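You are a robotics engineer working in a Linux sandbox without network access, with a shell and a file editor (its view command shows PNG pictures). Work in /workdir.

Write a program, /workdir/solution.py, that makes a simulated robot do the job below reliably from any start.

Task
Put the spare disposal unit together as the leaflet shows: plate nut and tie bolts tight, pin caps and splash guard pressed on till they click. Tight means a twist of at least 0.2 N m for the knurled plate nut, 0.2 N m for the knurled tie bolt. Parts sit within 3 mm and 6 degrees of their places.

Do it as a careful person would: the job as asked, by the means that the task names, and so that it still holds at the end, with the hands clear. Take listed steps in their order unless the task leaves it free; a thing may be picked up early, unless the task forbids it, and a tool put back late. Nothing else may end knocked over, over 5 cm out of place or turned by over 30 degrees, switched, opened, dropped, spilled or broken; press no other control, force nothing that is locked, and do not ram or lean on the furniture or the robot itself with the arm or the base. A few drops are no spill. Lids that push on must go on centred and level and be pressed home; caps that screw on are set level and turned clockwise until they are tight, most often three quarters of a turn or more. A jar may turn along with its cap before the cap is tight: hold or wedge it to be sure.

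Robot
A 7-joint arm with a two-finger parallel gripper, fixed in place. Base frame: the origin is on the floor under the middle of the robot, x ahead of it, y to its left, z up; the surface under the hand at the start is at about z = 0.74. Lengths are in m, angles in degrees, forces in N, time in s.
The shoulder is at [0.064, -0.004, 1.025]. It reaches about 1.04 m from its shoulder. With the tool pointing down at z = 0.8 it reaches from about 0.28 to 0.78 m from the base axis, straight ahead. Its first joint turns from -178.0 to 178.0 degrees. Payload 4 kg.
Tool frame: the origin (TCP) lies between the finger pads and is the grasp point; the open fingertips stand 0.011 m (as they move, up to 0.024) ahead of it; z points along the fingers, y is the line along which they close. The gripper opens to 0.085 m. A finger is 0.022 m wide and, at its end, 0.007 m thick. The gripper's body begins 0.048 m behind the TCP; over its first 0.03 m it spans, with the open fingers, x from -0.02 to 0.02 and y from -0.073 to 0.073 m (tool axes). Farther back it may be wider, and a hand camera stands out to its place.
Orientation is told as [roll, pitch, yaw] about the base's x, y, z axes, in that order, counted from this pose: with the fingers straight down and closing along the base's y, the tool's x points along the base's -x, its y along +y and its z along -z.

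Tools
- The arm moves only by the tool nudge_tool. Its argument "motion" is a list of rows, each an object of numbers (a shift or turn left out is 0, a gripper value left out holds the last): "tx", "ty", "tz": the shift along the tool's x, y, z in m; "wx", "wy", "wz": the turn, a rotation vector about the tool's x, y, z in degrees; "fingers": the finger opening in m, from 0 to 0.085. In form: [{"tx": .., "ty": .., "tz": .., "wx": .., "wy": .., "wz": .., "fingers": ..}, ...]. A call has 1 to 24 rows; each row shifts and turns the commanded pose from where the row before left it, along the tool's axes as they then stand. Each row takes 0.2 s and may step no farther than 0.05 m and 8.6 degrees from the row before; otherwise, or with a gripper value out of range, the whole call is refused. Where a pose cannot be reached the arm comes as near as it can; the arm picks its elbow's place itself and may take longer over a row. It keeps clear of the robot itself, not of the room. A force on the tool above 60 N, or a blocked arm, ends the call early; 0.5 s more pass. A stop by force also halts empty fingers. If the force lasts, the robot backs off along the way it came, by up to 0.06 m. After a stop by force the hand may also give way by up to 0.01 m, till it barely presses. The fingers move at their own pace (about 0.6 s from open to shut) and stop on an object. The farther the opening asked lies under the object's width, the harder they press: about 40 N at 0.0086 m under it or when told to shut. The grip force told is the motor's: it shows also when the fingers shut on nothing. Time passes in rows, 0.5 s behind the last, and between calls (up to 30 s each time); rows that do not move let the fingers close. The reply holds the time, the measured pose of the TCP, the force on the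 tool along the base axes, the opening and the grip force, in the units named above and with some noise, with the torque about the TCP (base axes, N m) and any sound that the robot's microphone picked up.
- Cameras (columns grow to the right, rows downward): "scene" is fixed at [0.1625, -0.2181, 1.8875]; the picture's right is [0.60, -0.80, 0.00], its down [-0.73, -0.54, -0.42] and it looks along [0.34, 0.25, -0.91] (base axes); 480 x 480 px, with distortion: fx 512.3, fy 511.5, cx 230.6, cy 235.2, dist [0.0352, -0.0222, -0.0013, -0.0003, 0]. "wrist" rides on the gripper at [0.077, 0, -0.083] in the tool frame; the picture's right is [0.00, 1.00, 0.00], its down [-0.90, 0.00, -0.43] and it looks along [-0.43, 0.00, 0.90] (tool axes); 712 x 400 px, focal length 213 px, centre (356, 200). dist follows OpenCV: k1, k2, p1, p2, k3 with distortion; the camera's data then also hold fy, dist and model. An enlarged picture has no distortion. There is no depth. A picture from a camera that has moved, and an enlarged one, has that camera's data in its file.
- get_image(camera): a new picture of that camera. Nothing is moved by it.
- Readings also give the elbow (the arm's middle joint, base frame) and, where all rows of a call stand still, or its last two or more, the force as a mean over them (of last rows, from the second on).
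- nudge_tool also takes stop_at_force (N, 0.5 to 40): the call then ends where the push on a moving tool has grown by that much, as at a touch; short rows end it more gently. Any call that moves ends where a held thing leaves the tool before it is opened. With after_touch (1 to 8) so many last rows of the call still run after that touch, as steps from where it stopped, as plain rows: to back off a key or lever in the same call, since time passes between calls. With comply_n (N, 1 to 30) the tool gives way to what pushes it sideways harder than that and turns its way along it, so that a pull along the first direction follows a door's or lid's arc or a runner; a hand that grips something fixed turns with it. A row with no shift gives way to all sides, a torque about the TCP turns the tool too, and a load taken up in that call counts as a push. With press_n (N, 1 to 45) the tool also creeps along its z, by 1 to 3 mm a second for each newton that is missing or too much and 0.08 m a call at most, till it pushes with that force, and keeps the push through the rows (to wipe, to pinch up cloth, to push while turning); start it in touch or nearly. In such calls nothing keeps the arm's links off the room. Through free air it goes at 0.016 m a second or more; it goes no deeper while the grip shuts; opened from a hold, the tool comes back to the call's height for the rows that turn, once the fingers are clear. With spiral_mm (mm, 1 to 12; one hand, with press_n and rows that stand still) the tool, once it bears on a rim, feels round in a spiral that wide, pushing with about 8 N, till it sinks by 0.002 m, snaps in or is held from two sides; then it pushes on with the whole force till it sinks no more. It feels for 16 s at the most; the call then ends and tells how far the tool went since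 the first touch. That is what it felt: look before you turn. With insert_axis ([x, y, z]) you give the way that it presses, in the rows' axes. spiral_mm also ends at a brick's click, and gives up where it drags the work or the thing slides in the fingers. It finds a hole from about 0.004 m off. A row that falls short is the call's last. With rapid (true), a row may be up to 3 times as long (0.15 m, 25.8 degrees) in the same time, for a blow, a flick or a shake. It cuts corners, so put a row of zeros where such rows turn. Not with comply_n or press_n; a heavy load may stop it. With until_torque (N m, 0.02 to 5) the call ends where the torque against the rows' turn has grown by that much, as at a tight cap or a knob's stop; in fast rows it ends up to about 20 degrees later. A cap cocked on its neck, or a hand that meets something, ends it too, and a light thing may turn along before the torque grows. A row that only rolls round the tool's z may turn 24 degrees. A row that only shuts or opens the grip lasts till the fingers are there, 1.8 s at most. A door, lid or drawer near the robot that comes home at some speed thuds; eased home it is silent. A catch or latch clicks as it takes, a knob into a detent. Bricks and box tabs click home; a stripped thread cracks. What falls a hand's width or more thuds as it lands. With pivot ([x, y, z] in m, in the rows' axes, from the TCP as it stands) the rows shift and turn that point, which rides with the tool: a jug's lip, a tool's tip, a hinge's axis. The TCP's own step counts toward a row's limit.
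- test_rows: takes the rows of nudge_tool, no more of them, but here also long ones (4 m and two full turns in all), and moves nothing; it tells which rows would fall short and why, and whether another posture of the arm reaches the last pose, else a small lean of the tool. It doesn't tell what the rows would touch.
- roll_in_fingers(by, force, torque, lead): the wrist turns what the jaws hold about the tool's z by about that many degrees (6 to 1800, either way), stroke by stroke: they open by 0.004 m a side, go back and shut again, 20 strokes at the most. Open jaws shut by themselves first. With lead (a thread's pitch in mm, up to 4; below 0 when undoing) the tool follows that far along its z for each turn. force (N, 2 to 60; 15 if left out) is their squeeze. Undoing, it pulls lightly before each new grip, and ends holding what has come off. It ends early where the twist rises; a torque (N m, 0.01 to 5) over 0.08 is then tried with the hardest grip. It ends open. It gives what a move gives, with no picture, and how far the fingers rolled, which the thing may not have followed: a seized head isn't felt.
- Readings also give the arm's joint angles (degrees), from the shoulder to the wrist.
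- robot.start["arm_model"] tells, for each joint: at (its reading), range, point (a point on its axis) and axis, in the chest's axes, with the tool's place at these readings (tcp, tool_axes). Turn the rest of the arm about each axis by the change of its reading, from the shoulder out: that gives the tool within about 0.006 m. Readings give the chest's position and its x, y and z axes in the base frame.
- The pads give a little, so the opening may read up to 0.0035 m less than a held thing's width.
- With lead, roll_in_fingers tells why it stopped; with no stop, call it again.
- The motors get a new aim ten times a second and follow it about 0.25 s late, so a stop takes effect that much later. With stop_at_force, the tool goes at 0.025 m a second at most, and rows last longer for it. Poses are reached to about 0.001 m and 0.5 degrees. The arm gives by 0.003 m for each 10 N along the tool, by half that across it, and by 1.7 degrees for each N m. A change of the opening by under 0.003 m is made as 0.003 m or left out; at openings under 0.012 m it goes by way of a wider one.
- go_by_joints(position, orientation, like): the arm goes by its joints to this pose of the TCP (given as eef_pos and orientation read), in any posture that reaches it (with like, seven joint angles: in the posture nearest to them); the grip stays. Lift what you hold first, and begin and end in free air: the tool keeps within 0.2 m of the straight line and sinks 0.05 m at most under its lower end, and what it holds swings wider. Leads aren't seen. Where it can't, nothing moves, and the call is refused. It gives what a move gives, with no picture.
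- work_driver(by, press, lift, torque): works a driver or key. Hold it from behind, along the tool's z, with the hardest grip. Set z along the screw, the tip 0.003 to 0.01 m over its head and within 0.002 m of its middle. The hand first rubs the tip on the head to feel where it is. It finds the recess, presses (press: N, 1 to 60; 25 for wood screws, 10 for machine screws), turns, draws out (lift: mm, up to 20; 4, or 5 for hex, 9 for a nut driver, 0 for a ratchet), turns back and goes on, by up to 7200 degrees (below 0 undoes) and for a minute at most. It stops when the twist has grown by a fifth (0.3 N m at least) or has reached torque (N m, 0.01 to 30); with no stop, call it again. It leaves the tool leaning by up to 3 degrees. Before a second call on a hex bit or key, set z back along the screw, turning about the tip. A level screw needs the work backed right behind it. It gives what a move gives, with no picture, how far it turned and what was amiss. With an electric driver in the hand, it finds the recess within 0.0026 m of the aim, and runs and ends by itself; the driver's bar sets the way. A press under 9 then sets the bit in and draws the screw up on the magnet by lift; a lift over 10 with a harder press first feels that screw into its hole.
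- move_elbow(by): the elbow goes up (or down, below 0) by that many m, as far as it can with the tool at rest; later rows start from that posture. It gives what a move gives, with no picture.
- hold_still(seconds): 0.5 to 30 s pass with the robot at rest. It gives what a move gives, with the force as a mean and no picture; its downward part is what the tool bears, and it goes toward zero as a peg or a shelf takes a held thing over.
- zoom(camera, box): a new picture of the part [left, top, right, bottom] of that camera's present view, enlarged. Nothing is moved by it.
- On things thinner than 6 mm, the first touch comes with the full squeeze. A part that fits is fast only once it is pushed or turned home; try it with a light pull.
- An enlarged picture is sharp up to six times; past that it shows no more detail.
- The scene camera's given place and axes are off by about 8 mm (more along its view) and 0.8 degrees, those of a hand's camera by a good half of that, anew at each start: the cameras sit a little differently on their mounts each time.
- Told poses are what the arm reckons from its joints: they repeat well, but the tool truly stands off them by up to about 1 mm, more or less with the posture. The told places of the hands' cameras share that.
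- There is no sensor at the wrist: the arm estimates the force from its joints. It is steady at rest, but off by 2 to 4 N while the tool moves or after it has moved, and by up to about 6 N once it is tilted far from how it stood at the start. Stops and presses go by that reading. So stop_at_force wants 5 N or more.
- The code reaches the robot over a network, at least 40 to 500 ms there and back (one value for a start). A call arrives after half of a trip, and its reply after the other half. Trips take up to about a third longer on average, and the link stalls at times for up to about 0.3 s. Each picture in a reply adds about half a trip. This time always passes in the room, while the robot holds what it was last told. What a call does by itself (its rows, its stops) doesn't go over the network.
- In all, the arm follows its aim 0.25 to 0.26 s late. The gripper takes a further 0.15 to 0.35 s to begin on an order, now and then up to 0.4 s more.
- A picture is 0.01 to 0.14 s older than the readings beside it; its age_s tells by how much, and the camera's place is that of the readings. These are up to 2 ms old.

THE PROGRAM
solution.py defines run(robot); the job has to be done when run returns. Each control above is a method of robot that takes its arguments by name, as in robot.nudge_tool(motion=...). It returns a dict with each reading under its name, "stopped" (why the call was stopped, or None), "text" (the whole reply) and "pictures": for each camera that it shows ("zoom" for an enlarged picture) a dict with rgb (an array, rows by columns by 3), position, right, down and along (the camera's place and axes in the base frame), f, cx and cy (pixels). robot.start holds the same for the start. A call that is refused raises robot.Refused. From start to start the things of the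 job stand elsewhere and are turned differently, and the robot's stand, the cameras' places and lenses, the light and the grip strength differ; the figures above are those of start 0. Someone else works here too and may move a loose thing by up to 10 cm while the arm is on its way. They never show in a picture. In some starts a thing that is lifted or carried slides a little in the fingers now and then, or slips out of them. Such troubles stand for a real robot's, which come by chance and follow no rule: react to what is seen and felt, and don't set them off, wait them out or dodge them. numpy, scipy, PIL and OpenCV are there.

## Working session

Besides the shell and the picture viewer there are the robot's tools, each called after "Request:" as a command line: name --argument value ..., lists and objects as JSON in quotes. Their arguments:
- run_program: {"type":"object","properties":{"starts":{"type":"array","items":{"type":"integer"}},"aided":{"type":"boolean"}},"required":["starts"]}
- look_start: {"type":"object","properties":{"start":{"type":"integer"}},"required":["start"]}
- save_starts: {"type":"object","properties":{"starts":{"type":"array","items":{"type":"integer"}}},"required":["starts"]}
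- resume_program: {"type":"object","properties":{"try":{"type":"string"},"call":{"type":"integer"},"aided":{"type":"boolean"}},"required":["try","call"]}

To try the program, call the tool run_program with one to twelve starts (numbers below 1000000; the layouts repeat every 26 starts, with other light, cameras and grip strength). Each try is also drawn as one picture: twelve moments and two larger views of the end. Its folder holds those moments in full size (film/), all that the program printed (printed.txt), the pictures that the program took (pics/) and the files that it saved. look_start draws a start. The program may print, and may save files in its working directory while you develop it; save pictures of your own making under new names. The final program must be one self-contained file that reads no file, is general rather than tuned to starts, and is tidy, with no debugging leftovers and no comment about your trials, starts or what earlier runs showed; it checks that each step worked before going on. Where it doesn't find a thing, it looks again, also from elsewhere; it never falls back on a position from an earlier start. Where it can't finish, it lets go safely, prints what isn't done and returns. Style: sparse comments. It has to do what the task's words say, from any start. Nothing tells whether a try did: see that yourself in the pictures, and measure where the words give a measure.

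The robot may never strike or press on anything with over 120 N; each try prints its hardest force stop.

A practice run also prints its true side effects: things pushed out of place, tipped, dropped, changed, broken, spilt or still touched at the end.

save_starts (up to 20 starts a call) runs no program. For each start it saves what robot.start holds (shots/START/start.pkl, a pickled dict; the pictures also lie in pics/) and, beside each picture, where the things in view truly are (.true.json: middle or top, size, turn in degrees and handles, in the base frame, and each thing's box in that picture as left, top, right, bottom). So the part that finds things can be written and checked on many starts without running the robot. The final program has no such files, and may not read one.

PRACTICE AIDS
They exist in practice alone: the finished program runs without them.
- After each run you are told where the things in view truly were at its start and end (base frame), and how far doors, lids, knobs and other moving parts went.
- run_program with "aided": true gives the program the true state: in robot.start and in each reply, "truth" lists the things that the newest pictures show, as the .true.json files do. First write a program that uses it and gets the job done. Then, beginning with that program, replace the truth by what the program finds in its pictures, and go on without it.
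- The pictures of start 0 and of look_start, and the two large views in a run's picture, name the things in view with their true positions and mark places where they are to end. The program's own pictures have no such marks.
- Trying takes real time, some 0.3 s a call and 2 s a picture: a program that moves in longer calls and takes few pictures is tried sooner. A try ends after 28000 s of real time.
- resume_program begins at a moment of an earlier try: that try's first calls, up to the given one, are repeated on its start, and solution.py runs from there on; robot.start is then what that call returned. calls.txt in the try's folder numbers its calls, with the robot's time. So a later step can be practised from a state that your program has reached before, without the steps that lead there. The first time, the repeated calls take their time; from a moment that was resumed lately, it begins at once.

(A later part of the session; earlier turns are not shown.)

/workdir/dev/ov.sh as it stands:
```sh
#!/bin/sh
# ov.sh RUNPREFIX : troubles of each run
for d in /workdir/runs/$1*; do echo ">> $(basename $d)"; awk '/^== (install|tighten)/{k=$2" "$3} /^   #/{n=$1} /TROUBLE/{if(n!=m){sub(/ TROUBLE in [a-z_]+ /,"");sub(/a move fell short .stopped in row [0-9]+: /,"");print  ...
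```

Request:
run_program --starts '[77,104,105,106,107,108,109,110,111,112,113,114]'

```text
start 77: the program ran to its end; ended at 1265 s after 391 calls; force stops 0; side effects: none; picture: runs/033_start77/film.png
truly, at the start (base frame, m): shaft seal middle [0.42, -0.085, 0.744], turned -17.0 degrees; turning plate middle [0.511, 0.178, 0.751], turned 5.0 degrees; swivel lug middle [0.453, 0.036, 0.745], turned 29.0 degrees; swivel lug middle [0.472, 0.415, 0.745], turned 105.0 degrees; slotted ring middle [0.483, 0.338, 0.757], turned 89.0 degrees; green gasket middle [0.687, 0.344, 0.755], turned -65.0 degrees; black hopper middle [0.681, -0.201, 0.783], turned -94.0 degrees; mounting ring middle [0.531, -0.419, 0.744], turned 84.0 degrees; knurled plate nut middle [0.679, 0.164, 0.75], turned -9.0 degrees; splash guard middle [0.738, -0.369, 0.748], turned 165.0 degrees; red pin cap middle [0.446, -0.012, 0.745], turned -26.0 degrees; red pin cap middle [0.405, 0.325, 0.745], turned -88.0 degrees; knurled tie bolt middle [0.433, -0.267, 0.77], turned 81.0 degrees; knurled tie bolt middle [0.515, -0.352, 0.752], turned -156.0 degrees; knurled tie bolt middle [0.563, -0.149, 0.748], turned -68.0 degrees; disposal unit motor middle [0.612, -0.005, 0.802], turned -90.0 degrees
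truly, at the end (base frame, m): turning plate middle [0.614, -0.016, 0.844], turned -91.0 degrees; swivel lug middle [0.453, 0.036, 0.745], turned 29.0 degrees; swivel lug middle [0.472, 0.415, 0.745], turned 105.0 degrees; slotted ring middle [0.483, 0.338, 0.757], turned 89.0 degrees; green gasket middle [0.687, 0.344, 0.755], turned -65.0 degrees; black hopper middle [0.681, -0.201, 0.783], turned -94.0 degrees; mounting ring middle [0.531, -0.419, 0.744], turned 84.0 degrees; knurled plate nut middle [0.615, -0.016, 0.861], turned 9.0 degrees; splash guard middle [0.738, -0.369, 0.748], turned 165.0 degrees; red pin cap middle [0.446, -0.012, 0.745], turned -26.0 degrees; red pin cap middle [0.405, 0.325, 0.745], turned -88.0 degrees; knurled tie bolt middle [0.433, -0.267, 0.77], turned 81.0 degrees; knurled tie bolt middle [0.515, -0.352, 0.752], turned -156.0 degrees; knurled tie bolt middle [0.563, -0.149, 0.748], turned -68.0 degrees; disposal unit motor middle [0.603, -0.024, 0.802], turned -77.0 degrees; bolt block middle [0.48, -0.2, 0.76], turned -90.0 degrees
Stopped, as it lies otherwise than it seemed. Not done: screw in the plate nut, tighten the plate nut, install the swivel lug, install the pin cap, install the slotted ring, install the gasket, install the hopper, install the tie bolt, screw in the tie bolt, tighten the tie bolt, install the mounting ring, install the splash guard.

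start 104: the program ran to its end; ended at 1320 s after 427 calls; force stops 1, the hardest at 60 N; side effects: none; picture: runs/033_start104/film.png
truly, at the start (base frame, m): shaft seal middle [0.337, 0.489, 0.744], turned 115.0 degrees; turning plate middle [0.603, 0.298, 0.751], turned -171.0 degrees; swivel lug middle [0.382, 0.075, 0.745], turned -40.0 degrees; swivel lug middle [0.354, 0.37, 0.745], turned -10.0 degrees; slotted ring middle [0.451, 0.419, 0.757], turned 179.0 degrees; green gasket middle [0.605, 0.46, 0.755], turned -100.0 degrees; black hopper middle [0.637, -0.054, 0.783], turned -172.0 degrees; mounting ring middle [0.435, -0.316, 0.744], turned -5.0 degrees; knurled plate nut middle [0.691, 0.164, 0.75], turned 135.0 degrees; splash guard middle [0.613, -0.303, 0.748], turned 148.0 degrees; red pin cap middle [0.486, 0.315, 0.745], turned -180.0 degrees; red pin cap middle [0.43, 0.537, 0.745], turned 90.0 degrees; knurled tie bolt middle [0.506, -0.093, 0.748], turned 137.0 degrees; knurled tie bolt middle [0.525, -0.03, 0.748], turned -25.0 degrees; knurled tie bolt middle [0.432, -0.198, 0.748], turned -140.0 degrees; disposal unit motor middle [0.511, 0.145, 0.802], turned -90.0 degrees
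truly, at the end (base frame, m): turning plate middle [0.513, 0.163, 0.844], turned 106.0 degrees; slotted ring middle [0.513, 0.163, 0.842], turned 166.0 degrees; green gasket middle [0.513, 0.163, 0.848], turned -109.0 degrees; black hopper middle [0.499, 0.159, 0.894], turned -73.0 degrees; mounting ring middle [0.435, -0.316, 0.744], turned -5.0 degrees; knurled plate nut middle [0.513, 0.163, 0.859], turned 135.0 degrees; splash guard middle [0.613, -0.303, 0.748], turned 148.0 degrees; red pin cap middle [0.522, 0.133, 0.853], turned -172.0 degrees; knurled tie bolt middle [0.531, 0.241, 0.883], turned -65.0 degrees; knurled tie bolt middle [0.572, 0.109, 0.883], turned -155.0 degrees; knurled tie bolt middle [0.437, 0.139, 0.886], turned -177.0 degrees; disposal unit motor middle [0.502, 0.154, 0.802], turned -73.0 degrees; leaflet middle [0.792, 0.42, 0.873], turned -90.0 degrees; ring rest middle [0.605, 0.46, 0.746], turned -99.0 degrees; bolt block middle [0.38, -0.05, 0.76], turned -90.0 degrees
Stopped, as a move fell short (stopped in row 7: the arm was blocked; the commanded pose is now the measured one). Not done: screw in the tie bolt, tighten the tie bolt, install the mounting ring, install the splash guard.

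start 105: the program ran to its end; ended at 700 s after 309 calls; force stops 0; side effects: none; picture: runs/033_start105/film.png
truly, at the start (base frame, m): shaft seal middle [0.449, 0.476, 0.744], turned -37.0 degrees; turning plate middle [0.394, 0.194, 0.751], turned -95.0 degrees; swivel lug middle [0.542, 0.46, 0.745], turned 152.0 degrees; swivel lug middle [0.649, -0.037, 0.745], turned 61.0 degrees; slotted ring middle [0.446, 0.32, 0.757], turned -84.0 degrees; green gasket middle [0.596, 0.312, 0.755], turned -93.0 degrees; black hopper middle [0.726, -0.176, 0.783], turned 87.0 degrees; mounting ring middle [0.4, -0.436, 0.744], turned 5.0 degrees; knurled plate nut middle [0.46, 0.415, 0.75], turned 53.0 degrees; splash guard middle [0.624, -0.433, 0.748], turned -151.0 degrees; red pin cap middle [0.519, 0.416, 0.745], turned -114.0 degrees; red pin cap middle [0.339, 0.273, 0.745], turned -29.0 degrees; knurled tie bolt middle [0.453, -0.298, 0.748], turned -79.0 degrees; knurled tie bolt middle [0.309, -0.278, 0.748], turned 2.0 degrees; knurled tie bolt middle [0.424, -0.489, 0.752], turned 13.0 degrees; disposal unit motor middle [0.512, -0.005, 0.802], turned -90.0 degrees
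truly, at the end (base frame, m): turning plate middle [0.496, 0.007, 0.844], turned -75.0 degrees; swivel lug middle [0.542, 0.46, 0.745], turned 152.0 degrees; swivel lug middle [0.649, -0.037, 0.745], turned 61.0 degrees; slotted ring middle [0.446, 0.32, 0.757], turned -84.0 degrees; green gasket middle [0.596, 0.312, 0.755], turned -93.0 degrees; black hopper middle [0.726, -0.176, 0.783], turned 87.0 degrees; mounting ring middle [0.4, -0.436, 0.744], turned 5.0 degrees; knurled plate nut middle [0.496, 0.007, 0.864], turned 150.0 degrees; splash guard middle [0.624, -0.433, 0.748], turned -151.0 degrees; red pin cap middle [0.519, 0.416, 0.745], turned -114.0 degrees; red pin cap middle [0.339, 0.273, 0.745], turned -29.0 degrees; knurled tie bolt middle [0.453, -0.298, 0.748], turned -79.0 degrees; knurled tie bolt middle [0.309, -0.278, 0.748], turned 2.0 degrees; knurled tie bolt middle [0.424, -0.489, 0.752], turned 13.0 degrees; disposal unit motor middle [0.483, 0.002, 0.802], turned -88.0 degrees; bolt block middle [0.38, -0.2, 0.76], turned -90.0 degrees
Stopped, as the fingers met something. Not done: screw in the plate nut, tighten the plate nut, install the swivel lug, install the pin cap, install the slotted ring, install the gasket, install the hopper, install the tie bolt, screw in the tie bolt, tighten the tie bolt, install the mounting ring, install the splash guard.

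start 106: the program ran to its end; ended at 2332 s after 630 calls; force stops 1, the hardest at 60 N; side effects: none; picture: runs/033_start106/film.png
truly, at the start (base frame, m): shaft seal middle [0.5, 0.37, 0.744], turned -166.0 degrees; turning plate middle [0.602, 0.393, 0.751], turned 68.0 degrees; swivel lug middle [0.497, 0.51, 0.745], turned 12.0 degrees; swivel lug middle [0.57, 0.294, 0.745], turned 169.0 degrees; slotted ring middle [0.612, 0.589, 0.757], turned -117.0 degrees; green gasket middle [0.76, 0.44, 0.755], turned -90.0 degrees; black hopper middle [0.887, -0.046, 0.783], turned 59.0 degrees; mounting ring middle [0.552, -0.266, 0.744], turned -3.0 degrees; knurled plate nut middle [0.66, 0.023, 0.75], turned 74.0 degrees; splash guard middle [0.691, -0.313, 0.748], turned -16.0 degrees; red pin cap middle [0.519, 0.116, 0.745], turned -44.0 degrees; red pin cap middle [0.516, 0.424, 0.745], turned -106.0 degrees; knurled tie bolt middle [0.675, -0.049, 0.748], turned 65.0 degrees; knurled tie bolt middle [0.509, 0.261, 0.748], turned -166.0 degrees; knurled tie bolt middle [0.702, -0.187, 0.748], turned 43.0 degrees; bolt block middle [0.53, -0.05, 0.76], turned -90.0 degrees
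truly, at the end (base frame, m): turning plate middle [0.658, 0.149, 0.844], turned 67.0 degrees; swivel lug middle [0.646, 0.121, 0.842], turned -113.0 degrees; slotted ring middle [0.657, 0.148, 0.842], turned -119.0 degrees; green gasket middle [0.657, 0.148, 0.848], turned -67.0 degrees; black hopper middle [0.67, 0.141, 0.894], turned 60.0 degrees; mounting ring middle [0.552, -0.266, 0.744], turned -3.0 degrees; knurled plate nut middle [0.657, 0.149, 0.859], turned 105.0 degrees; splash guard middle [0.691, -0.313, 0.748], turned -16.0 degrees; red pin cap middle [0.646, 0.121, 0.853], turned -96.0 degrees; knurled tie bolt middle [0.588, 0.109, 0.883], turned -69.0 degrees; knurled tie bolt middle [0.726, 0.108, 0.88], turned -158.0 degrees; knurled tie bolt middle [0.658, 0.229, 0.88], turned 83.0 degrees; disposal unit motor middle [0.648, 0.138, 0.802], turned -60.0 degrees; ring rest middle [0.756, 0.441, 0.746], turned -87.0 degrees; leaflet middle [0.936, 0.461, 0.873], turned -90.0 degrees; bolt block middle [0.53, -0.05, 0.76], turned -90.0 degrees
Stopped, as a move fell short (stopped in row 9: the arm was blocked; the commanded pose is now the measured one). Not done: screw in the tie bolt, tighten the tie bolt, install the mounting ring, install the splash guard.

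start 107: the program ran to its end; ended at 1816 s after 583 calls; force stops 0; side effects: none; picture: runs/033_start107/film.png
truly, at the start (base frame, m): shaft seal middle [0.577, 0.346, 0.744], turned -47.0 degrees; turning plate middle [0.47, -0.026, 0.751], turned -93.0 degrees; swivel lug middle [0.565, 0.158, 0.745], turned 39.0 degrees; swivel lug middle [0.468, 0.055, 0.745], turned -116.0 degrees; slotted ring middle [0.466, 0.431, 0.757], turned -84.0 degrees; green gasket middle [0.692, 0.334, 0.755], turned -78.0 degrees; black hopper middle [0.698, -0.222, 0.783], turned -94.0 degrees; mounting ring middle [0.589, -0.401, 0.744], turned -89.0 degrees; knurled plate nut middle [0.427, 0.186, 0.75], turned -135.0 degrees; splash guard middle [0.802, -0.39, 0.748], turned -97.0 degrees; red pin cap middle [0.662, 0.122, 0.745], turned 44.0 degrees; red pin cap middle [0.548, 0.269, 0.745], turned 19.0 degrees; knurled tie bolt middle [0.465, -0.386, 0.748], turned -66.0 degrees; knurled tie bolt middle [0.578, -0.142, 0.748], turned -117.0 degrees; knurled tie bolt middle [0.555, -0.2, 0.748], turned 162.0 degrees; disposal unit motor middle [0.612, -0.005, 0.802], turned -90.0 degrees
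truly, at the end (base frame, m): turning plate middle [0.606, -0.006, 0.844], turned -70.0 degrees; swivel lug middle [0.596, 0.023, 0.842], turned 111.0 degrees; swivel lug middle [0.617, -0.034, 0.842], turned -70.0 degrees; slotted ring middle [0.606, -0.006, 0.842], turned -118.0 degrees; green gasket middle [0.606, -0.005, 0.848], turned -108.0 degrees; black hopper middle [0.593, -0.012, 0.895], turned -69.0 degrees; mounting ring middle [0.589, -0.401, 0.744], turned -89.0 degrees; knurled plate nut middle [0.606, -0.006, 0.859], turned -162.0 degrees; splash guard middle [0.802, -0.39, 0.748], turned -97.0 degrees; red pin cap middle [0.595, 0.024, 0.853], turned 69.0 degrees; red pin cap middle [0.617, -0.035, 0.853], turned 12.0 degrees; knurled tie bolt middle [0.619, 0.073, 0.882], turned 74.0 degrees; knurled tie bolt middle [0.668, -0.057, 0.879], turned 166.0 degrees; knurled tie bolt middle [0.531, -0.034, 0.883], turned 53.0 degrees; disposal unit motor middle [0.595, -0.015, 0.802], turned -69.0 degrees; bolt block middle [0.51, -0.21, 0.76], turned -107.0 degrees
Stopped, as a move fell short (stopped in row 9: the arm was blocked; the commanded pose is now the measured one). Not done: screw in the tie bolt, tighten the tie bolt, install the mounting ring, install the splash guard.

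start 108: the program ran to its end; ended at 1619 s after 922 calls; force stops 1, the hardest at 60 N; side effects: none; picture: runs/033_start108/film.png
truly, at the start (base frame, m): shaft seal middle [0.525, 0.582, 0.744], turned -114.0 degrees; turning plate middle [0.607, 0.311, 0.751], turned -95.0 degrees; swivel lug middle [0.453, 0.326, 0.745], turned -45.0 degrees; swivel lug middle [0.465, 0.105, 0.745], turned 85.0 degrees; slotted ring middle [0.558, 0.468, 0.757], turned -84.0 degrees; green gasket middle [0.708, 0.456, 0.755], turned -83.0 degrees; black hopper middle [0.701, -0.042, 0.783], turned -5.0 degrees; mounting ring middle [0.481, -0.317, 0.744], turned -45.0 degrees; knurled plate nut middle [0.743, 0.194, 0.75], turned 61.0 degrees; splash guard middle [0.679, -0.251, 0.748], turned -120.0 degrees; red pin cap middle [0.622, 0.566, 0.745], turned 154.0 degrees; red pin cap middle [0.428, 0.411, 0.745], turned 42.0 degrees; knurled tie bolt middle [0.426, -0.114, 0.748], turned 162.0 degrees; knurled tie bolt middle [0.565, -0.166, 0.748], turned -28.0 degrees; knurled tie bolt middle [0.569, -0.041, 0.748], turned 11.0 degrees; disposal unit motor middle [0.611, 0.145, 0.802], turned -90.0 degrees
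truly, at the end (base frame, m): turning plate middle [0.624, 0.154, 0.844], turned 13.0 degrees; swivel lug middle [0.521, 0.09, 0.745], turned 30.0 degrees; swivel lug middle [0.627, 0.182, 0.842], turned 87.0 degrees; slotted ring middle [0.558, 0.468, 0.757], turned -84.0 degrees; green gasket middle [0.708, 0.456, 0.755], turned -83.0 degrees; black hopper middle [0.701, -0.042, 0.783], turned -5.0 degrees; mounting ring middle [0.481, -0.317, 0.744], turned -45.0 degrees; knurled plate nut middle [0.624, 0.154, 0.859], turned 42.0 degrees; splash guard middle [0.679, -0.251, 0.748], turned -120.0 degrees; red pin cap middle [0.622, 0.566, 0.745], turned 154.0 degrees; red pin cap middle [0.428, 0.411, 0.745], turned 42.0 degrees; knurled tie bolt middle [0.426, -0.114, 0.748], turned 162.0 degrees; knurled tie bolt middle [0.565, -0.166, 0.748], turned -28.0 degrees; knurled tie bolt middle [0.569, -0.041, 0.748], turned 11.0 degrees; disposal unit motor middle [0.61, 0.149, 0.802], turned -91.0 degrees; bolt block middle [0.48, -0.05, 0.76], turned -90.0 degrees
Stopped, as it does not go into its place. Not done: install the swivel lug, install the pin cap, install the slotted ring, install the gasket, install the hopper, install the tie bolt, screw in the tie bolt, tighten the tie bolt, install the mounting ring, install the splash guard.

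start 109: the program ran to its end; ended at 1753 s after 1035 calls; force stops 0; side effects: none; picture: runs/033_start109/film.png
truly, at the start (base frame, m): shaft seal middle [0.627, -0.398, 0.744], turned 68.0 degrees; turning plate middle [0.708, -0.002, 0.751], turned -29.0 degrees; swivel lug middle [0.5, -0.212, 0.745], turned 144.0 degrees; swivel lug middle [0.794, -0.076, 0.745], turned 73.0 degrees; slotted ring middle [0.566, -0.097, 0.757], turned -21.0 degrees; green gasket middle [0.765, -0.195, 0.755], turned -133.0 degrees; black hopper middle [0.451, -0.582, 0.783], turned 135.0 degrees; mounting ring middle [0.088, -0.578, 0.744], turned -147.0 degrees; knurled plate nut middle [0.636, -0.26, 0.75], turned -65.0 degrees; splash guard middle [0.171, -0.707, 0.748], turned -84.0 degrees; red pin cap middle [0.37, -0.277, 0.745], turned -57.0 degrees; red pin cap middle [0.589, -0.214, 0.745], turned -53.0 degrees; knurled tie bolt middle [0.225, -0.371, 0.748], turned -38.0 degrees; knurled tie bolt middle [0.412, -0.75, 0.748], turned 71.0 degrees; knurled tie bolt middle [0.24, -0.627, 0.748], turned -149.0 degrees; disposal unit motor middle [0.499, -0.365, 0.802], turned -135.0 degrees
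truly, at the end (base frame, m): turning plate middle [0.516, -0.371, 0.844], turned -175.0 degrees; swivel lug middle [0.547, -0.368, 0.842], turned 7.0 degrees; swivel lug middle [0.491, -0.397, 0.842], turned -130.0 degrees; slotted ring middle [0.566, -0.097, 0.757], turned -21.0 degrees; green gasket middle [0.765, -0.195, 0.755], turned -133.0 degrees; black hopper middle [0.451, -0.582, 0.783], turned 135.0 degrees; mounting ring middle [0.088, -0.578, 0.744], turned -147.0 degrees; knurled plate nut middle [0.516, -0.371, 0.859], turned -99.0 degrees; splash guard middle [0.171, -0.707, 0.748], turned -84.0 degrees; red pin cap middle [0.37, -0.277, 0.745], turned -57.0 degrees; red pin cap middle [0.589, -0.214, 0.745], turned -53.0 degrees; knurled tie bolt middle [0.225, -0.371, 0.748], turned -38.0 degrees; knurled tie bolt middle [0.412, -0.75, 0.748], turned 71.0 degrees; knurled tie bolt middle [0.24, -0.627, 0.748], turned -149.0 degrees; disposal unit motor middle [0.502, -0.365, 0.802], turned -131.0 degrees; bolt block middle [0.269, -0.41, 0.76], turned -135.0 degrees
Stopped, as it does not sit in its place. Not done: install the swivel lug, install the pin cap, install the slotted ring, install the gasket, install the hopper, install the tie bolt, screw in the tie bolt, tighten the tie bolt, install the mounting ring, install the splash guard.

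start 110: the program ran to its end; ended at 2387 s after 1158 calls; force stops 1, the hardest at 60 N; side effects: none; picture: runs/033_start110/film.png
truly, at the start (base frame, m): shaft seal middle [0.484, 0.254, 0.744], turned -137.0 degrees; turning plate middle [0.445, 0.375, 0.751], turned 95.0 degrees; swivel lug middle [0.425, 0.527, 0.745], turned -48.0 degrees; swivel lug middle [0.364, 0.44, 0.745], turned -86.0 degrees; slotted ring middle [0.517, 0.517, 0.757], turned -167.0 degrees; green gasket middle [0.627, 0.334, 0.755], turned -68.0 degrees; black hopper middle [0.603, -0.151, 0.783], turned -97.0 degrees; mounting ring middle [0.448, -0.353, 0.744], turned -2.0 degrees; knurled plate nut middle [0.685, 0.218, 0.75], turned 33.0 degrees; splash guard middle [0.719, -0.328, 0.748], turned -90.0 degrees; red pin cap middle [0.631, 0.51, 0.745], turned -147.0 degrees; red pin cap middle [0.536, 0.209, 0.745], turned 117.0 degrees; knurled tie bolt middle [0.429, -0.232, 0.748], turned -61.0 degrees; knurled tie bolt middle [0.388, -0.095, 0.748], turned -170.0 degrees; knurled tie bolt middle [0.431, 0.063, 0.748], turned 33.0 degrees; bolt block middle [0.425, -0.094, 0.76], turned -83.0 degrees
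truly, at the end (base frame, m): turning plate middle [0.579, 0.08, 0.844], turned 178.0 degrees; swivel lug middle [0.548, 0.081, 0.842], turned -3.0 degrees; slotted ring middle [0.578, 0.08, 0.842], turned 165.0 degrees; green gasket middle [0.578, 0.079, 0.848], turned -52.0 degrees; black hopper middle [0.565, 0.076, 0.894], turned -74.0 degrees; mounting ring middle [0.448, -0.353, 0.744], turned -2.0 degrees; knurled plate nut middle [0.578, 0.08, 0.859], turned 23.0 degrees; splash guard middle [0.719, -0.328, 0.748], turned -90.0 degrees; red pin cap middle [0.548, 0.081, 0.853], turned 140.0 degrees; knurled tie bolt middle [0.649, 0.002, 0.748], turned 7.0 degrees; knurled tie bolt middle [0.501, 0.059, 0.886], turned -113.0 degrees; knurled tie bolt middle [0.635, 0.024, 0.883], turned 171.0 degrees; disposal unit motor middle [0.567, 0.071, 0.802], turned -75.0 degrees; bolt block middle [0.429, -0.095, 0.76], turned -85.0 degrees
Stopped, as it does not go into its place. Not done: screw in the tie bolt, tighten the tie bolt, install the mounting ring, install the splash guard.

start 111: the program ran to its end; ended at 2678 s after 717 calls; force stops 1, the hardest at 66 N; side effects: none; picture: runs/033_start111/film.png
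truly, at the start (base frame, m): shaft seal middle [0.43, 0.124, 0.744], turned 80.0 degrees; turning plate middle [0.51, 0.209, 0.751], turned -92.0 degrees; swivel lug middle [0.377, 0.043, 0.745], turned -95.0 degrees; swivel lug middle [0.429, 0.073, 0.745], turned -174.0 degrees; slotted ring middle [0.5, 0.412, 0.757], turned -9.0 degrees; green gasket middle [0.65, 0.287, 0.755], turned -94.0 degrees; black hopper middle [0.764, -0.16, 0.783], turned 103.0 degrees; mounting ring middle [0.496, -0.41, 0.744], turned 6.0 degrees; knurled plate nut middle [0.415, 0.177, 0.75], turned 134.0 degrees; splash guard middle [0.716, -0.398, 0.748], turned -65.0 degrees; red pin cap middle [0.409, 0.439, 0.745], turned -60.0 degrees; red pin cap middle [0.418, 0.255, 0.745], turned -35.0 degrees; knurled tie bolt middle [0.379, -0.35, 0.748], turned 67.0 degrees; knurled tie bolt middle [0.42, -0.04, 0.748], turned 127.0 degrees; knurled tie bolt middle [0.534, -0.297, 0.748], turned 166.0 degrees; bolt block middle [0.43, -0.2, 0.76], turned -90.0 degrees
truly, at the end (base frame, m): turning plate middle [0.567, -0.017, 0.844], turned -105.0 degrees; swivel lug middle [0.559, -0.047, 0.842], turned -106.0 degrees; slotted ring middle [0.567, -0.018, 0.842], turned -59.0 degrees; green gasket middle [0.567, -0.018, 0.848], turned -155.0 degrees; black hopper middle [0.579, -0.007, 0.894], turned 136.0 degrees; mounting ring middle [0.496, -0.41, 0.744], turned 6.0 degrees; knurled plate nut middle [0.567, -0.018, 0.859], turned 76.0 degrees; splash guard middle [0.716, -0.398, 0.748], turned -65.0 degrees; red pin cap middle [0.56, -0.047, 0.853], turned -128.0 degrees; knurled tie bolt middle [0.49, 0.001, 0.886], turned 142.0 degrees; knurled tie bolt middle [0.59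, -0.094, 0.883], turned -21.0 degrees; knurled tie bolt middle [0.614, -0.067, 0.873], turned 88.0 degrees; disposal unit motor middle [0.553, -0.019, 0.802], turned -104.0 degrees; bolt block middle [0.43, -0.2, 0.76], turned -90.0 degrees; ring rest middle [0.65, 0.287, 0.746], turned -95.0 degrees
Stopped, as it lies where the hand cannot take it. Not done: screw in the tie bolt, tighten the tie bolt, install the mounting ring, install the splash guard.

start 112: the program ran to its end; ended at 2466 s after 642 calls; force stops 0; side effects: none; picture: runs/033_start112/film.png
truly, at the start (base frame, m): shaft seal middle [0.43, 0.168, 0.744], turned 108.0 degrees; turning plate middle [0.503, 0.264, 0.751], turned -111.0 degrees; swivel lug middle [0.431, 0.014, 0.745], turned 97.0 degrees; swivel lug middle [0.561, 0.568, 0.745], turned -136.0 degrees; slotted ring middle [0.471, 0.417, 0.757], turned -139.0 degrees; green gasket middle [0.647, 0.355, 0.755], turned -97.0 degrees; black hopper middle [0.768, -0.009, 0.783], turned 96.0 degrees; mounting ring middle [0.52, -0.363, 0.744], turned -53.0 degrees; knurled plate nut middle [0.655, 0.231, 0.75], turned 34.0 degrees; splash guard middle [0.777, -0.229, 0.748], turned -175.0 degrees; red pin cap middle [0.403, 0.295, 0.745], turned 70.0 degrees; red pin cap middle [0.421, 0.067, 0.745], turned 10.0 degrees; knurled tie bolt middle [0.598, -0.065, 0.748], turned -107.0 degrees; knurled tie bolt middle [0.642, -0.197, 0.748], turned -54.0 degrees; knurled tie bolt middle [0.476, -0.159, 0.748], turned 164.0 degrees; disposal unit motor middle [0.561, 0.095, 0.802], turned -90.0 degrees
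truly, at the end (base frame, m): turning plate middle [0.552, 0.09, 0.844], turned -68.0 degrees; swivel lug middle [0.54, 0.119, 0.842], turned 113.0 degrees; swivel lug middle [0.564, 0.062, 0.842], turned -69.0 degrees; slotted ring middle [0.551, 0.091, 0.842], turned -154.0 degrees; green gasket middle [0.551, 0.091, 0.848], turned -85.0 degrees; black hopper middle [0.553, 0.106, 0.894], turned 176.0 degrees; mounting ring middle [0.52, -0.363, 0.744], turned -53.0 degrees; knurled plate nut middle [0.552, 0.09, 0.859], turned 27.0 degrees; splash guard middle [0.777, -0.229, 0.748], turned -175.0 degrees; red pin cap middle [0.564, 0.062, 0.853], turned 60.0 degrees; red pin cap middle [0.54, 0.119, 0.853], turned 30.0 degrees; knurled tie bolt middle [0.479, 0.056, 0.886], turned -34.0 degrees; knurled tie bolt middle [0.618, 0.045, 0.881], turned 175.0 degrees; knurled tie bolt middle [0.558, 0.17, 0.886], turned 71.0 degrees; disposal unit motor middle [0.542, 0.08, 0.802], turned -64.0 degrees; ring rest middle [0.646, 0.355, 0.746], turned -97.0 degrees
Stopped, as a move fell short (stopped in row 8: the arm was blocked; the commanded pose is now the measured one). Not done: screw in the tie bolt, tighten the tie bolt, install the mounting ring, install the splash guard.

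start 113: the program ran to its end; ended at 576 s after 196 calls; force stops 0; side effects: none; picture: runs/033_start113/film.png
truly, at the start (base frame, m): shaft seal middle [0.573, 0.191, 0.744], turned -129.0 degrees; turning plate middle [0.468, 0.128, 0.751], turned -1.0 degrees; swivel lug middle [0.515, 0.21, 0.745], turned 80.0 degrees; swivel lug middle [0.461, 0.0, 0.745], turned -169.0 degrees; slotted ring middle [0.586, 0.497, 0.757], turned 0.0 degrees; green gasket middle [0.635, 0.33, 0.755], turned -60.0 degrees; black hopper middle [0.783, -0.178, 0.783], turned 7.0 degrees; mounting ring middle [0.507, -0.379, 0.744], turned -97.0 degrees; knurled plate nut middle [0.463, 0.374, 0.75], turned -2.0 degrees; splash guard middle [0.669, -0.345, 0.748], turned -68.0 degrees; red pin cap middle [0.43, 0.414, 0.745], turned -115.0 degrees; red pin cap middle [0.525, 0.38, 0.745], turned -98.0 degrees; knurled tie bolt middle [0.503, 0.015, 0.748], turned 175.0 degrees; knurled tie bolt middle [0.457, -0.388, 0.752], turned -2.0 degrees; knurled tie bolt middle [0.405, -0.311, 0.748], turned 166.0 degrees; bolt block middle [0.48, -0.15, 0.76], turned -90.0 degrees
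truly, at the end (base frame, m): turning plate middle [0.577, 0.034, 0.844], turned -53.0 degrees; swivel lug middle [0.515, 0.21, 0.745], turned 80.0 degrees; swivel lug middle [0.461, 0.0, 0.745], turned -169.0 degrees; slotted ring middle [0.586, 0.497, 0.757], turned 0.0 degrees; green gasket middle [0.635, 0.33, 0.755], turned -60.0 degrees; black hopper middle [0.783, -0.178, 0.783], turned 7.0 degrees; mounting ring middle [0.507, -0.379, 0.744], turned -97.0 degrees; knurled plate nut middle [0.577, 0.034, 0.86], turned 6.0 degrees; splash guard middle [0.669, -0.345, 0.748], turned -68.0 degrees; red pin cap middle [0.43, 0.414, 0.745], turned -115.0 degrees; red pin cap middle [0.525, 0.38, 0.745], turned -98.0 degrees; knurled tie bolt middle [0.497, 0.015, 0.748], turned 174.0 degrees; knurled tie bolt middle [0.457, -0.388, 0.752], turned -2.0 degrees; knurled tie bolt middle [0.405, -0.311, 0.748], turned 166.0 degrees; disposal unit motor middle [0.571, 0.021, 0.802], turned -44.0 degrees; bolt block middle [0.48, -0.15, 0.76], turned -90.0 degrees
Stopped, as it lies otherwise than it seemed. Not done: screw in the plate nut, tighten the plate nut, install the swivel lug, install the pin cap, install the slotted ring, install the gasket, install the hopper, install the tie bolt, screw in the tie bolt, tighten the tie bolt, install the mounting ring, install the splash guard.

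start 114: the program ran to its end; ended at 3272 s after 871 calls; force stops 0; side effects: none; picture: runs/033_start114/film.png
truly, at the start (base frame, m): shaft seal middle [0.508, 0.351, 0.744], turned -59.0 degrees; turning plate middle [0.455, 0.252, 0.751], turned 102.0 degrees; swivel lug middle [0.432, 0.069, 0.745], turned -121.0 degrees; swivel lug middle [0.706, 0.128, 0.745], turned -53.0 degrees; slotted ring middle [0.508, 0.49, 0.757], turned -67.0 degrees; green gasket middle [0.663, 0.315, 0.755], turned -89.0 degrees; black hopper middle [0.786, -0.079, 0.783], turned 75.0 degrees; mounting ring middle [0.4, -0.369, 0.744], turned 110.0 degrees; knurled plate nut middle [0.486, 0.166, 0.75], turned -72.0 degrees; splash guard middle [0.604, -0.261, 0.748], turned 118.0 degrees; red pin cap middle [0.574, 0.162, 0.745], turned 146.0 degrees; red pin cap middle [0.71, 0.429, 0.745], turned 94.0 degrees; knurled tie bolt middle [0.366, -0.201, 0.748], turned 1.0 degrees; knurled tie bolt middle [0.387, -0.314, 0.752], turned -132.0 degrees; knurled tie bolt middle [0.579, -0.118, 0.748], turned -86.0 degrees; disposal unit motor middle [0.561, 0.045, 0.802], turned -90.0 degrees
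truly, at the end (base frame, m): turning plate middle [0.571, 0.036, 0.844], turned 94.0 degrees; swivel lug middle [0.569, 0.066, 0.842], turned -86.0 degrees; slotted ring middle [0.57, 0.036, 0.842], turned -97.0 degrees; green gasket middle [0.57, 0.036, 0.848], turned -122.0 degrees; black hopper middle [0.579, 0.024, 0.894], turned 37.0 degrees; mounting ring middle [0.4, -0.369, 0.744], turned 110.0 degrees; knurled plate nut middle [0.57, 0.036, 0.859], turned -101.0 degrees; splash guard middle [0.604, -0.261, 0.748], turned 118.0 degrees; red pin cap middle [0.569, 0.067, 0.853], turned 131.0 degrees; red pin cap middle [0.573, 0.005, 0.853], turned 105.0 degrees; knurled tie bolt middle [0.634, 0.002, 0.784], turned 146.0 degrees; knurled tie bolt middle [0.491, 0.027, 0.886], turned -23.0 degrees; knurled tie bolt middle [0.618, -0.028, 0.881], turned 145.0 degrees; disposal unit motor middle [0.557, 0.029, 0.802], turned -83.0 degrees; bolt block middle [0.42, -0.154, 0.76], turned -90.0 degrees
Stopped, as a move fell short (stopped in row 3: the held thing left the tool; the commanded pose is now the measured one). Not done: screw in the tie bolt, tighten the tie bolt, install the mounting ring, install the splash guard.
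```

```bash
cd /workdir/dev; ./ov.sh 033 7 | cut -c1-110; grep -n "== screw_in nut" -A14 ../runs/033_start113/out.txt | head -60 | cut -c1-330
```

```text
>> 033_start104
#375 install bolt : it is not seen in its place
#412 install bolt : the arm was blocked; the commanded pose is now the
Stopped, as a move fell short (stopped in row 7: the arm was
#421 install bolt : the arm was blocked; the commanded pose is now the
END real 2166.257372379303 cpu 340.717025242
>> 033_start105
#109 install nut : it is not seen in its place
#128 install nut : it lies otherwise than it seemed
#131 regrasp nut
#134 install nut : it lies otherwise than it seemed
#145 install nut : the held thing left the tool; the commanded pose i
#299 install nut : it lies otherwise than it seemed
#302 regrasp nut
>> 033_start106
#114 install nut : it did not screw down
#167 install lug : the held thing left the tool; the commanded pose i
#263 install ring : the held thing left the tool; the commanded pose i
#334 regrasp bolt
#360 install bolt : it is not where it was
#392 regrasp bolt
#514 install bolt : it is not seen in its place
>> 033_start107
#267 regrasp bolt
#337 install bolt : it had to be moved first
#372 regrasp bolt
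#466 install bolt : it did not screw down
#506 install bolt : it is not seen in its place
#533 install bolt : the arm was blocked; the commanded pose is now the
#539 install bolt : the held thing left the tool; the commanded pose i
>> 033_start108
#126 tighten nut : it did not screw down
#228 install lug : it does not go into its place
Stopped, as it does not go into its place. Not done: install
END real 2299.9196507930756 cpu 178.077824589
>> 033_start109
#105 install nut : it did not screw down
#129 tighten nut : it did not screw down
#173 tighten nut : it did not come tight
#185 tighten nut : it did not screw down
#300 install lug : it does not go into its place
#315 install lug : the held thing left the tool; the commanded pose i
#387 install lug : it does not go into its place
>> 033_start110
#189 install cap : it is not where it was
#306 regrasp bolt
#383 install bolt : it had to be moved first
#460 install bolt : it is not seen in its place
#572 install bolt : it does not go into its place
#573 install bolt : the hand has no room there
#580 regrasp bolt
>> 033_start111
#266 regrasp bolt
#390 install bolt : it is not seen in its place
#428 install bolt : the arm was blocked; the commanded pose is now the
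#429 install bolt : the held thing left the tool; the commanded pose i
#617 install bolt : it is not seen in its place
#662 install bolt : it does not sit in its place
#668 install bolt : it is not where it was
>> 033_start112
#265 regrasp bolt
#281 install bolt : a move fell short (the held thing left the tool; t
#356 install bolt : the held thing left the tool; the commanded pose i
#405 install bolt : it is not seen in its place
#444 install bolt : it is not where it was
#487 install bolt : the arm was blocked; the commanded pose is now the
#488 install bolt : the held thing left the tool; the commanded pose i
>> 033_start113
#61 install seal : the hand has no room there
#142 install nut : it is not seen in its place
#173 install nut : the arm was blocked; the commanded pose is now the
#174 install nut : a move fell short (out of reach)
#175 install nut : the arm was blocked; the commanded pose is now the
#176 install nut : a move fell short (out of reach)
#177 install nut : the arm was blocked; the commanded pose is now the
>> 033_start114
#191 install cap : the fingers did not close on it
#369 regrasp bolt
#445 install bolt : it is not where it was
#503 install bolt : it is not seen in its place
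#612 install bolt : it does not go into its place
#613 install bolt : the hand has no room there
#623 install bolt : it is not where it was
>> 033_start77
#263 install nut : it is not seen in its place
#285 install nut : the arm was blocked; the commanded pose is now the
#287 install nut : the held thing left the tool; the commanded pose i
#304 regrasp nut
#309 install nut : it lies otherwise than it seemed
#320 install nut : the held thing left the tool; the commanded pose i
#364 install nut : a move fell short (out of reach)
179:== screw_in nut (call 131, real 685)
180-   #132 t=282 2 rows f=36.0  -> [625.7  49.6 928.4] F[-1.5, -1.4, -1.5] w=37.1/0 j3=0 j7=-49   
181-   #133 t=286 go_by_joints  -> [625.6  50.6 928.8] F[-3.0, -2.1, 0.6] w=37.1/0 j3=-1 j7=-6   
182-   #134 t=287 2 rows  -> [625.8  49.7 907.8] F[-1.6, -2.6, 2.3] w=37.1/0 j3=-1 j7=-6   
183-   #135 t=289 4 rows {'stop_at_force': 8} -> [625.7  49.9 890. ] F[-0.8, -1.4, 1.5] w=37.1/0 j3=-1 j7=-6   
184-   #136 t=352 roll_in_fingers {'by': 1800, 'torque': 0.45, 'lead': 1.5} -> [624.5  50.4 886.9] F[-0.3, -1.9, 0.4] w=38.9/0 j3=43 j7=-162 fingers rolled: 900.0| strokes: 6  
185-   #137 t=355 23 rows {'stop_at_force': 8} -> [622.7  50.2 885.7] F[-1.8, -1.9, 1.5] w=38.9/0 j3=117 j7=-175 out of reach, approached as far as the arm can: row 6 (row 6: joint 6, 7 at its end (1 is at the shoulder); short by 0.001 m and 8.0 degrees)  
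186-   #138 t=428 roll_in_fingers {'by': 1248.0, 'torque': 0.45, 'lead': 1.5} -> [625.3  50.2 884.3] F[-1.5, -0.2, 0.1] w=38.9/0 j3=51 j7=-175 fingers rolled: 880.0| strokes: 6  
187-   #139 t=430 21 rows {'stop_at_force': 8} -> [625.6  50.1 883.7] F[-0.2, -1.7, 0.9] w=38.9/0 j3=108 j7=-175 out of reach, approached as far as the arm can: row 3 (row 3: joint 7 at its end (1 is at the shoulder); short by 0.0 m and 4.0 degrees)  
188-   #140 t=448 roll_in_fingers {'by': 368.0, 'torque': 0.45, 'lead': 1.5} -> [621.3  64.9 872.9] F[-1.5, -2.5, 0.3] w=6.1/37 j3=82 j7=0 fingers rolled: 0.0| strokes: 0| stopped: the grip shut on nothing STOP 
189-   #141 t=450 1 rows f=38.0  -> [621.1  65.6 873.2] F[-1.6, 0.2, 1.0] w=37.7/0 j3=81 j7=-0   
190-   #142 t=451 4 rows  -> [621.8  64.8 907.9] F[-2.2, -1.7, -0.7] w=38.0/0 j3=82 j7=-2   
191- fit#143 inspect nut [625.91  50.07 848.77] tilt 0.4 yaw -89.8 d=[-0.15 -0.03 -0.54] tool d=[-0.1   0.13  0.54] r=[-0.23  0.3  -0.01] ag=0.40 n=221 
192- TROUBLE in screw_in it is not seen in its place
193-== recover (call 143, real 856)
--
196:== screw_in nut (call 145, real 857)
197-== install nut (call 145, real 857)
198-== search nut (call 145, real 857)
199-   #146 t=457 2 rows f=85.0  -> [621.4  65.  947.9] F[-0.9, -1.1, 0.0] w=84.7/0 j3=84 j7=-4   
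200-   #147 t=461 go_by_joints  -> [573.7  64.8 912.1] F[-0.9, -1.9, 0.0] w=84.7/0 j3=41 j7=-54   
201-   #148 t=464 go_by_joints  -> [620.6 111.4 979.3] F[-1.2, -1.4, 0.2] w=84.7/0 j3=1 j7=-103   
202-   #149 t=466 2 rows  -> [620.6 111.5 979. ] F[-1.3, -1.4, 0.3] w=84.7/0 j3=1 j7=-103   
203- fit#151 confirm nut [561.65  48.02 849.86] tilt 90.0 yaw -168.0 d=[-0. -0.  0.] tool d=[ 0.  0. -0.] r=[-0.  0. -0.] ag=0.57 n=159 
204-   sure 0.62
205-   #152 t=473 go_by_joints  -> [727.8 110.  979. ] F[-1.2, -1.4, 0.9] w=84.7/0 j3=2 j7=-97   
206-   #153 t=474 2 rows  -> [727.9 110.1 979.4] F[-1.2, -1.3, 0.8] w=84.7/0 j3=2 j7=-97   
207- fit#154 propped nut [625.96  29.74 850.93] tilt 2.6 yaw -0.2 d=[0.3  0.29 0.41] tool d=[-0.18 -0.33 -0.45] r=[ 0.17 -1.28 -0.02] ag=0.90 n=209 
208- fit#154 propped nut [626.57  29.57 850.98] tilt 4.1 yaw 1.2 d=[-0.71  0.77 -0.59] tool d=[-0.92  0.64  0.44] r=[-1.6  -2.05 -0.35] ag=0.87 n=212 
209- fit#154 propped nut [626.55  29.45 851.  ] tilt 4.5 yaw -0.3 d=[-0.36  0.53 -0.57] tool d=[-0.65  0.31  0.47] r=[ 0.23 -2.98 -0.14] ag=0.91 n=210 
210- fit#154 propped nut [625.95  29.86 850.59] tilt 2.3 yaw -0.0 d=[0.26 0.04 0.58] tool d=[ 0.09 -0.26 -0.58] r=[-0.07  0.08 -0.01] ag=0.91 n=211 
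--
267:== screw_in nut (call 183, real 972)
268-== install nut (call 183, real 972)
269-== search nut (call 183, real 972)
270-   #184 t=546 2 rows f=85.0  -> [585.4  41.1 985.5] F[-1.3, -2.7, -0.8] w=85.3/0 j3=4 j7=-107 stops so far: 4  
271-   #185 t=548 go_by_joints  -> [576.  102.3 978.7] F[-0.5, -0.3, 0.3] w=85.3/0 j3=3 j7=-104 stops so far: 4  
272-   #186 t=550 2 rows  -> [576.  102.  978.8] F[-0.4, -0.3, 0.3] w=85.3/0 j3=3 j7=-104 stops so far: 4  
273-   #188 t=553 go_by_joints  -> [686.4 101.8 978.2] F[-0.2, 0.2, 1.0] w=85.3/0 j3=2 j7=-99 stops so far: 4  
274-   #189 t=555 2 rows  -> [686.7 102.1 979.4] F[0.0, 0.3, 1.3] w=85.3/0 j3=2 j7=-99 stops so far: 4  
275- fit#191 confirm nut [571.4   32.27 843.22] tilt 5.7 yaw -0.3 d=[-0. -0.  0.] tool d=[ 0.  0. -0.] r=[0. 0. 0.] ag=0.71 n=206 
276-   sure 0.76
277- plan nut [571.4   32.27 843.22] tilt 5.7 yaw -0.3 pick lean 6 q=[  5.  41.   0.  80.   2.  64. -21.] place lean 0 q=[  5.  42.   0.  73.   0.  64. -20.] 1.4s
278-   #192 t=562 2 rows f=36.0  -> [686.7 102.2 979.3] F[0.0, 0.3, 1.3] w=35.7/0 j3=2 j7=-99 stops so far: 4  
279-   #193 t=568 go_by_joints  -> [574.4  34.  920.3] F[-1.2, -0.3, -0.4] w=35.7/0 j3=0 j7=-21 stops so far: 4  
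280-   #194 t=569 2 rows  -> [574.6  34.1 920.2] F[-1.2, -0.2, -0.4] w=35.7/0 j3=0 j7=-21 stops so far: 4  
281- fit#195 confirm nut [584.55  32.5  864.8 ] tilt 158.3 yaw 179.6 d=[-0. -0.  0.] tool d=[-0.  0. -0.] r=[ 0. -0.  0.] ag=0.65 n=181 
```

```bash
cd /workdir; ls runs/032_start22 | grep -v -E '^f[0-9]|state' ; ls runs/*032*/ -d | head -3; f=$(find runs/032_start22 -name 'solution*.py' | head -1); echo $f; [ -n "$f" ] && sed -n '/def reach_head/,/def carry_out/p' $f; grep -n "== screw_in nut" -A30 runs/032_start22/out.txt | grep -v fit# | head -34 | cut -c1-260
```

```text
calls.txt
film
film.png
fits.pkl
out.txt
pics
printed.txt
solution.py
start.pkl
runs/032_start22/
runs/032_start25/
runs/032_start51/
runs/032_start22/solution.py
    def reach_head(self, kind, place):
        """Puts the open fingers round the knurled head of a nut or a bolt."""
        arm, grip, site = self.arm, PARTS[kind].grips[0], self.site(kind, place)
        if not self.occupant(kind, site):
            self.install(kind, place)
        thing, seat = self.occupant(kind, site), seat_of(site)
        thing.T = raised(seat, thing.T[2, 3] - seat[2, 3])
        goal = self.easiest(takes(thing, grip, [0]), 18, grip.width + 12, thing, lambda T: abs(arm.joints(T)[6]) / 100)
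        self.travel(raised(goal, 18), grip.width + 10)
        arm.lower(goal, 5)
        return thing, site

    def turn_head(self, kind, by, twist):
        """Tells how far the fingers rolled, and the twist that stopped them, if any."""
        reply = self.arm.call("roll_in_fingers", by=by, torque=twist, lead=PITCH[kind])
        self.arm.aim, stopped = self.arm.tool, reply["stopped"] or ""
        if "torque asked for" not in stopped:
            twist = max(map(float, re.findall(r"([\d.]+) N m", stopped)), default=0.0)
        return reply.get("fingers rolled", 0.0), twist

    def leave_head(self, thing, site):
        self.arm.grip(PARTS[thing.kind].grips[0].width + 12)
        self.lift(35)
        if not self.sits(thing, site):
            # Where the thread has not taken, the part is put in anew.
            thing.on_unit = thing.fast or thing.T[2, 3] - seat_of(site)[2, 3] < site.release - 1
            raise Trouble("it did not screw down")

    def screw_in(self, kind, place):
        """Turns a part till just short of its seat; bolts that all stand so draw the hopper down level."""
        thing, site = self.reach_head(kind, place)
        turns = (thing.T[2, 3] - seat_of(site)[2, 3]) / PITCH[kind]
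        left = 360 * (THREAD_TURNS if turns > 0.7 * THREAD_TURNS else turns - 1) - 12
        while left > 6:
            rolled, twist = self.turn_head(kind, min(left, 1800), TWISTS[0])
            left = 0 if twist or rolled < 6 else left - rolled
        self.leave_head(thing, site)

    def tighten(self, kind, place):
        thing, site = self.reach_head(kind, place)
        self.turn_head(kind, 180, HARD_TWIST)
        tight = any(self.turn_head(kind, 540, twist)[1] >= LEAST_TWIST for twist in TWISTS)
        thing.fast = thing.fast or tight
        self.leave_head(thing, site)
        if not tight:
            raise Trouble("it did not come tight")

    def carry_out(self, action, kind, place):
177:== screw_in nut (call 133, real 752)
178-   #134 t=274 2 rows f=36.0  -> [574.8   0.3 928.7] F[0.2, 1.1, -0.3] w=36.7/0 j3=2 j7=-118   
179-   #135 t=281 go_by_joints  -> [575.5   0.7 928.2] F[1.8, 0.7, 0.3] w=36.7/0 j3=-2 j7=-1   
180-   #136 t=282 2 rows  -> [575.6  -0.5 908.4] F[1.7, 1.6, 1.8] w=36.7/0 j3=-2 j7=-1   
181-   #137 t=283 4 rows {'stop_at_force': 8} -> [575.4   0.6 889.8] F[2.3, 1.3, -0.6] w=36.7/0 j3=-1 j7=-1   
182-   #138 t=347 roll_in_fingers {'by': 1800, 'torque': 0.35, 'lead': 1.5} -> [575.4   0.4 887.9] F[1.9, -1.0, 0.6] w=38.4/0 j3=51 j7=-172 fingers rolled: 920.0| strokes: 6  
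183-   #139 t=419 roll_in_fingers {'by': 1228.0, 'torque': 0.35, 'lead': 1.5} -> [575.6   0.5 885.5] F[2.1, 1.1, -0.9] w=38.4/0 j3=51 j7=-172 fingers rolled: 900.0| strokes: 6  
184-   #140 t=450 roll_in_fingers {'by': 328.0, 'torque': 0.35, 'lead': 1.5} -> [576.3   0.8 884.6] F[-0.9, -1.1, -0.1] w=38.4/0 j3=44 j7=-145 fingers rolled: 328.0| strokes: 3  
185-   #141 t=451 1 rows f=38.0  -> [576.3   0.8 884.6] F[-1.0, -1.1, -0.1] w=38.4/0 j3=44 j7=-144   
186-   #142 t=453 4 rows  -> [575.4   0.5 919.5] F[1.7, 0.1, -2.4] w=38.4/0 j3=45 j7=-146   
188- truth [([575.0, 0.0, 859.0], -56.0)]
189-== tighten nut (call 143, real 958)
190-   #144 t=454 2 rows f=36.0  -> [575.8   0.5 940. ] F[1.2, 0.6, -0.8] w=35.5/0 j3=46 j7=-147   
191-   #145 t=459 go_by_joints  -> [566.7  -2.7 925.7] F[-0.4, 1.1, 0.9] w=35.5/0 j3=24 j7=-73   
192-   #146 t=464 go_by_joints  -> [575.2   0.4 939.8] F[0.1, -0.8, 0.5] w=35.5/0 j3=1 j7=0   
193-   #147 t=465 3 rows  -> [575.5   0.5 900. ] F[0.6, 0.1, -0.2] w=35.5/0 j3=1 j7=0   
194-   #148 t=466 4 rows {'stop_at_force': 8} -> [575.4   0.4 882. ] F[1.8, 0.1, 1.7] w=35.5/0 j3=1 j7=0   
195-   #149 t=481 roll_in_fingers {'by': 180, 'torque': 0.45, 'lead': 1.5} -> [575.6   0.1 882. ] F[0.2, -0.7, 0.6] w=38.4/0 j3=6 j7=-16 fingers rolled: 41.0| strokes: 2| stopped: the twist at the wrist rose to the torque asked for STOP 
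196-   #150 t=493 roll_in_fingers {'by': 540, 'torque': 0.35, 'lead': 1.5} -> [575.3   0.2 882.2] F[1.6, 0.2, -0.9] w=38.4/0 j3=6 j7=-19 fingers rolled: 1.0| strokes: 2| stopped: the twist at the wrist rose to the torque asked for STOP 
197-   #151 t=494 1 rows f=38.0  -> [575.3   0.2 882.1] F[1.8, 0.4, -0.8] w=38.4/0 j3=6 j7=-19   
198-   #152 t=495 4 rows  -> [575.4   0.  917.5] F[0.7, 0.6, -0.4] w=38.4/0 j3=7 j7=-19   
200- truth [([575.0, 0.0, 859.0], -82.0)]
201-== install lug (call 153, real 1027)
202- plan lug [385.73 105.49 740.  ] tilt 0.0 yaw 110.3 pick lean 0 q=[ 18.  34.   0. 126.   0.  19. -88.] place lean 0 q=[  3.  38.   0.  87.  -0.  54. -93.] 0.2s
203-   #154 t=500 go_by_joints  -> [385.3 105.6 885.3] F[1.3, 1.4, -1.8] w=38.4/0 j3=0 j7=-87   
204-   #155 t=501 4 rows  -> [385.7 105.1 811. ] F[0.1, -0.9, 2.4] w=38.4/0 j3=0 j7=-86   
206-   sure 0.81
207-   #157 t=503 2 rows  -> [386.2 105.7 796.9] F[0.2, 0.9, -0.7] w=38.4/0 j3=0 j7=-86   
```

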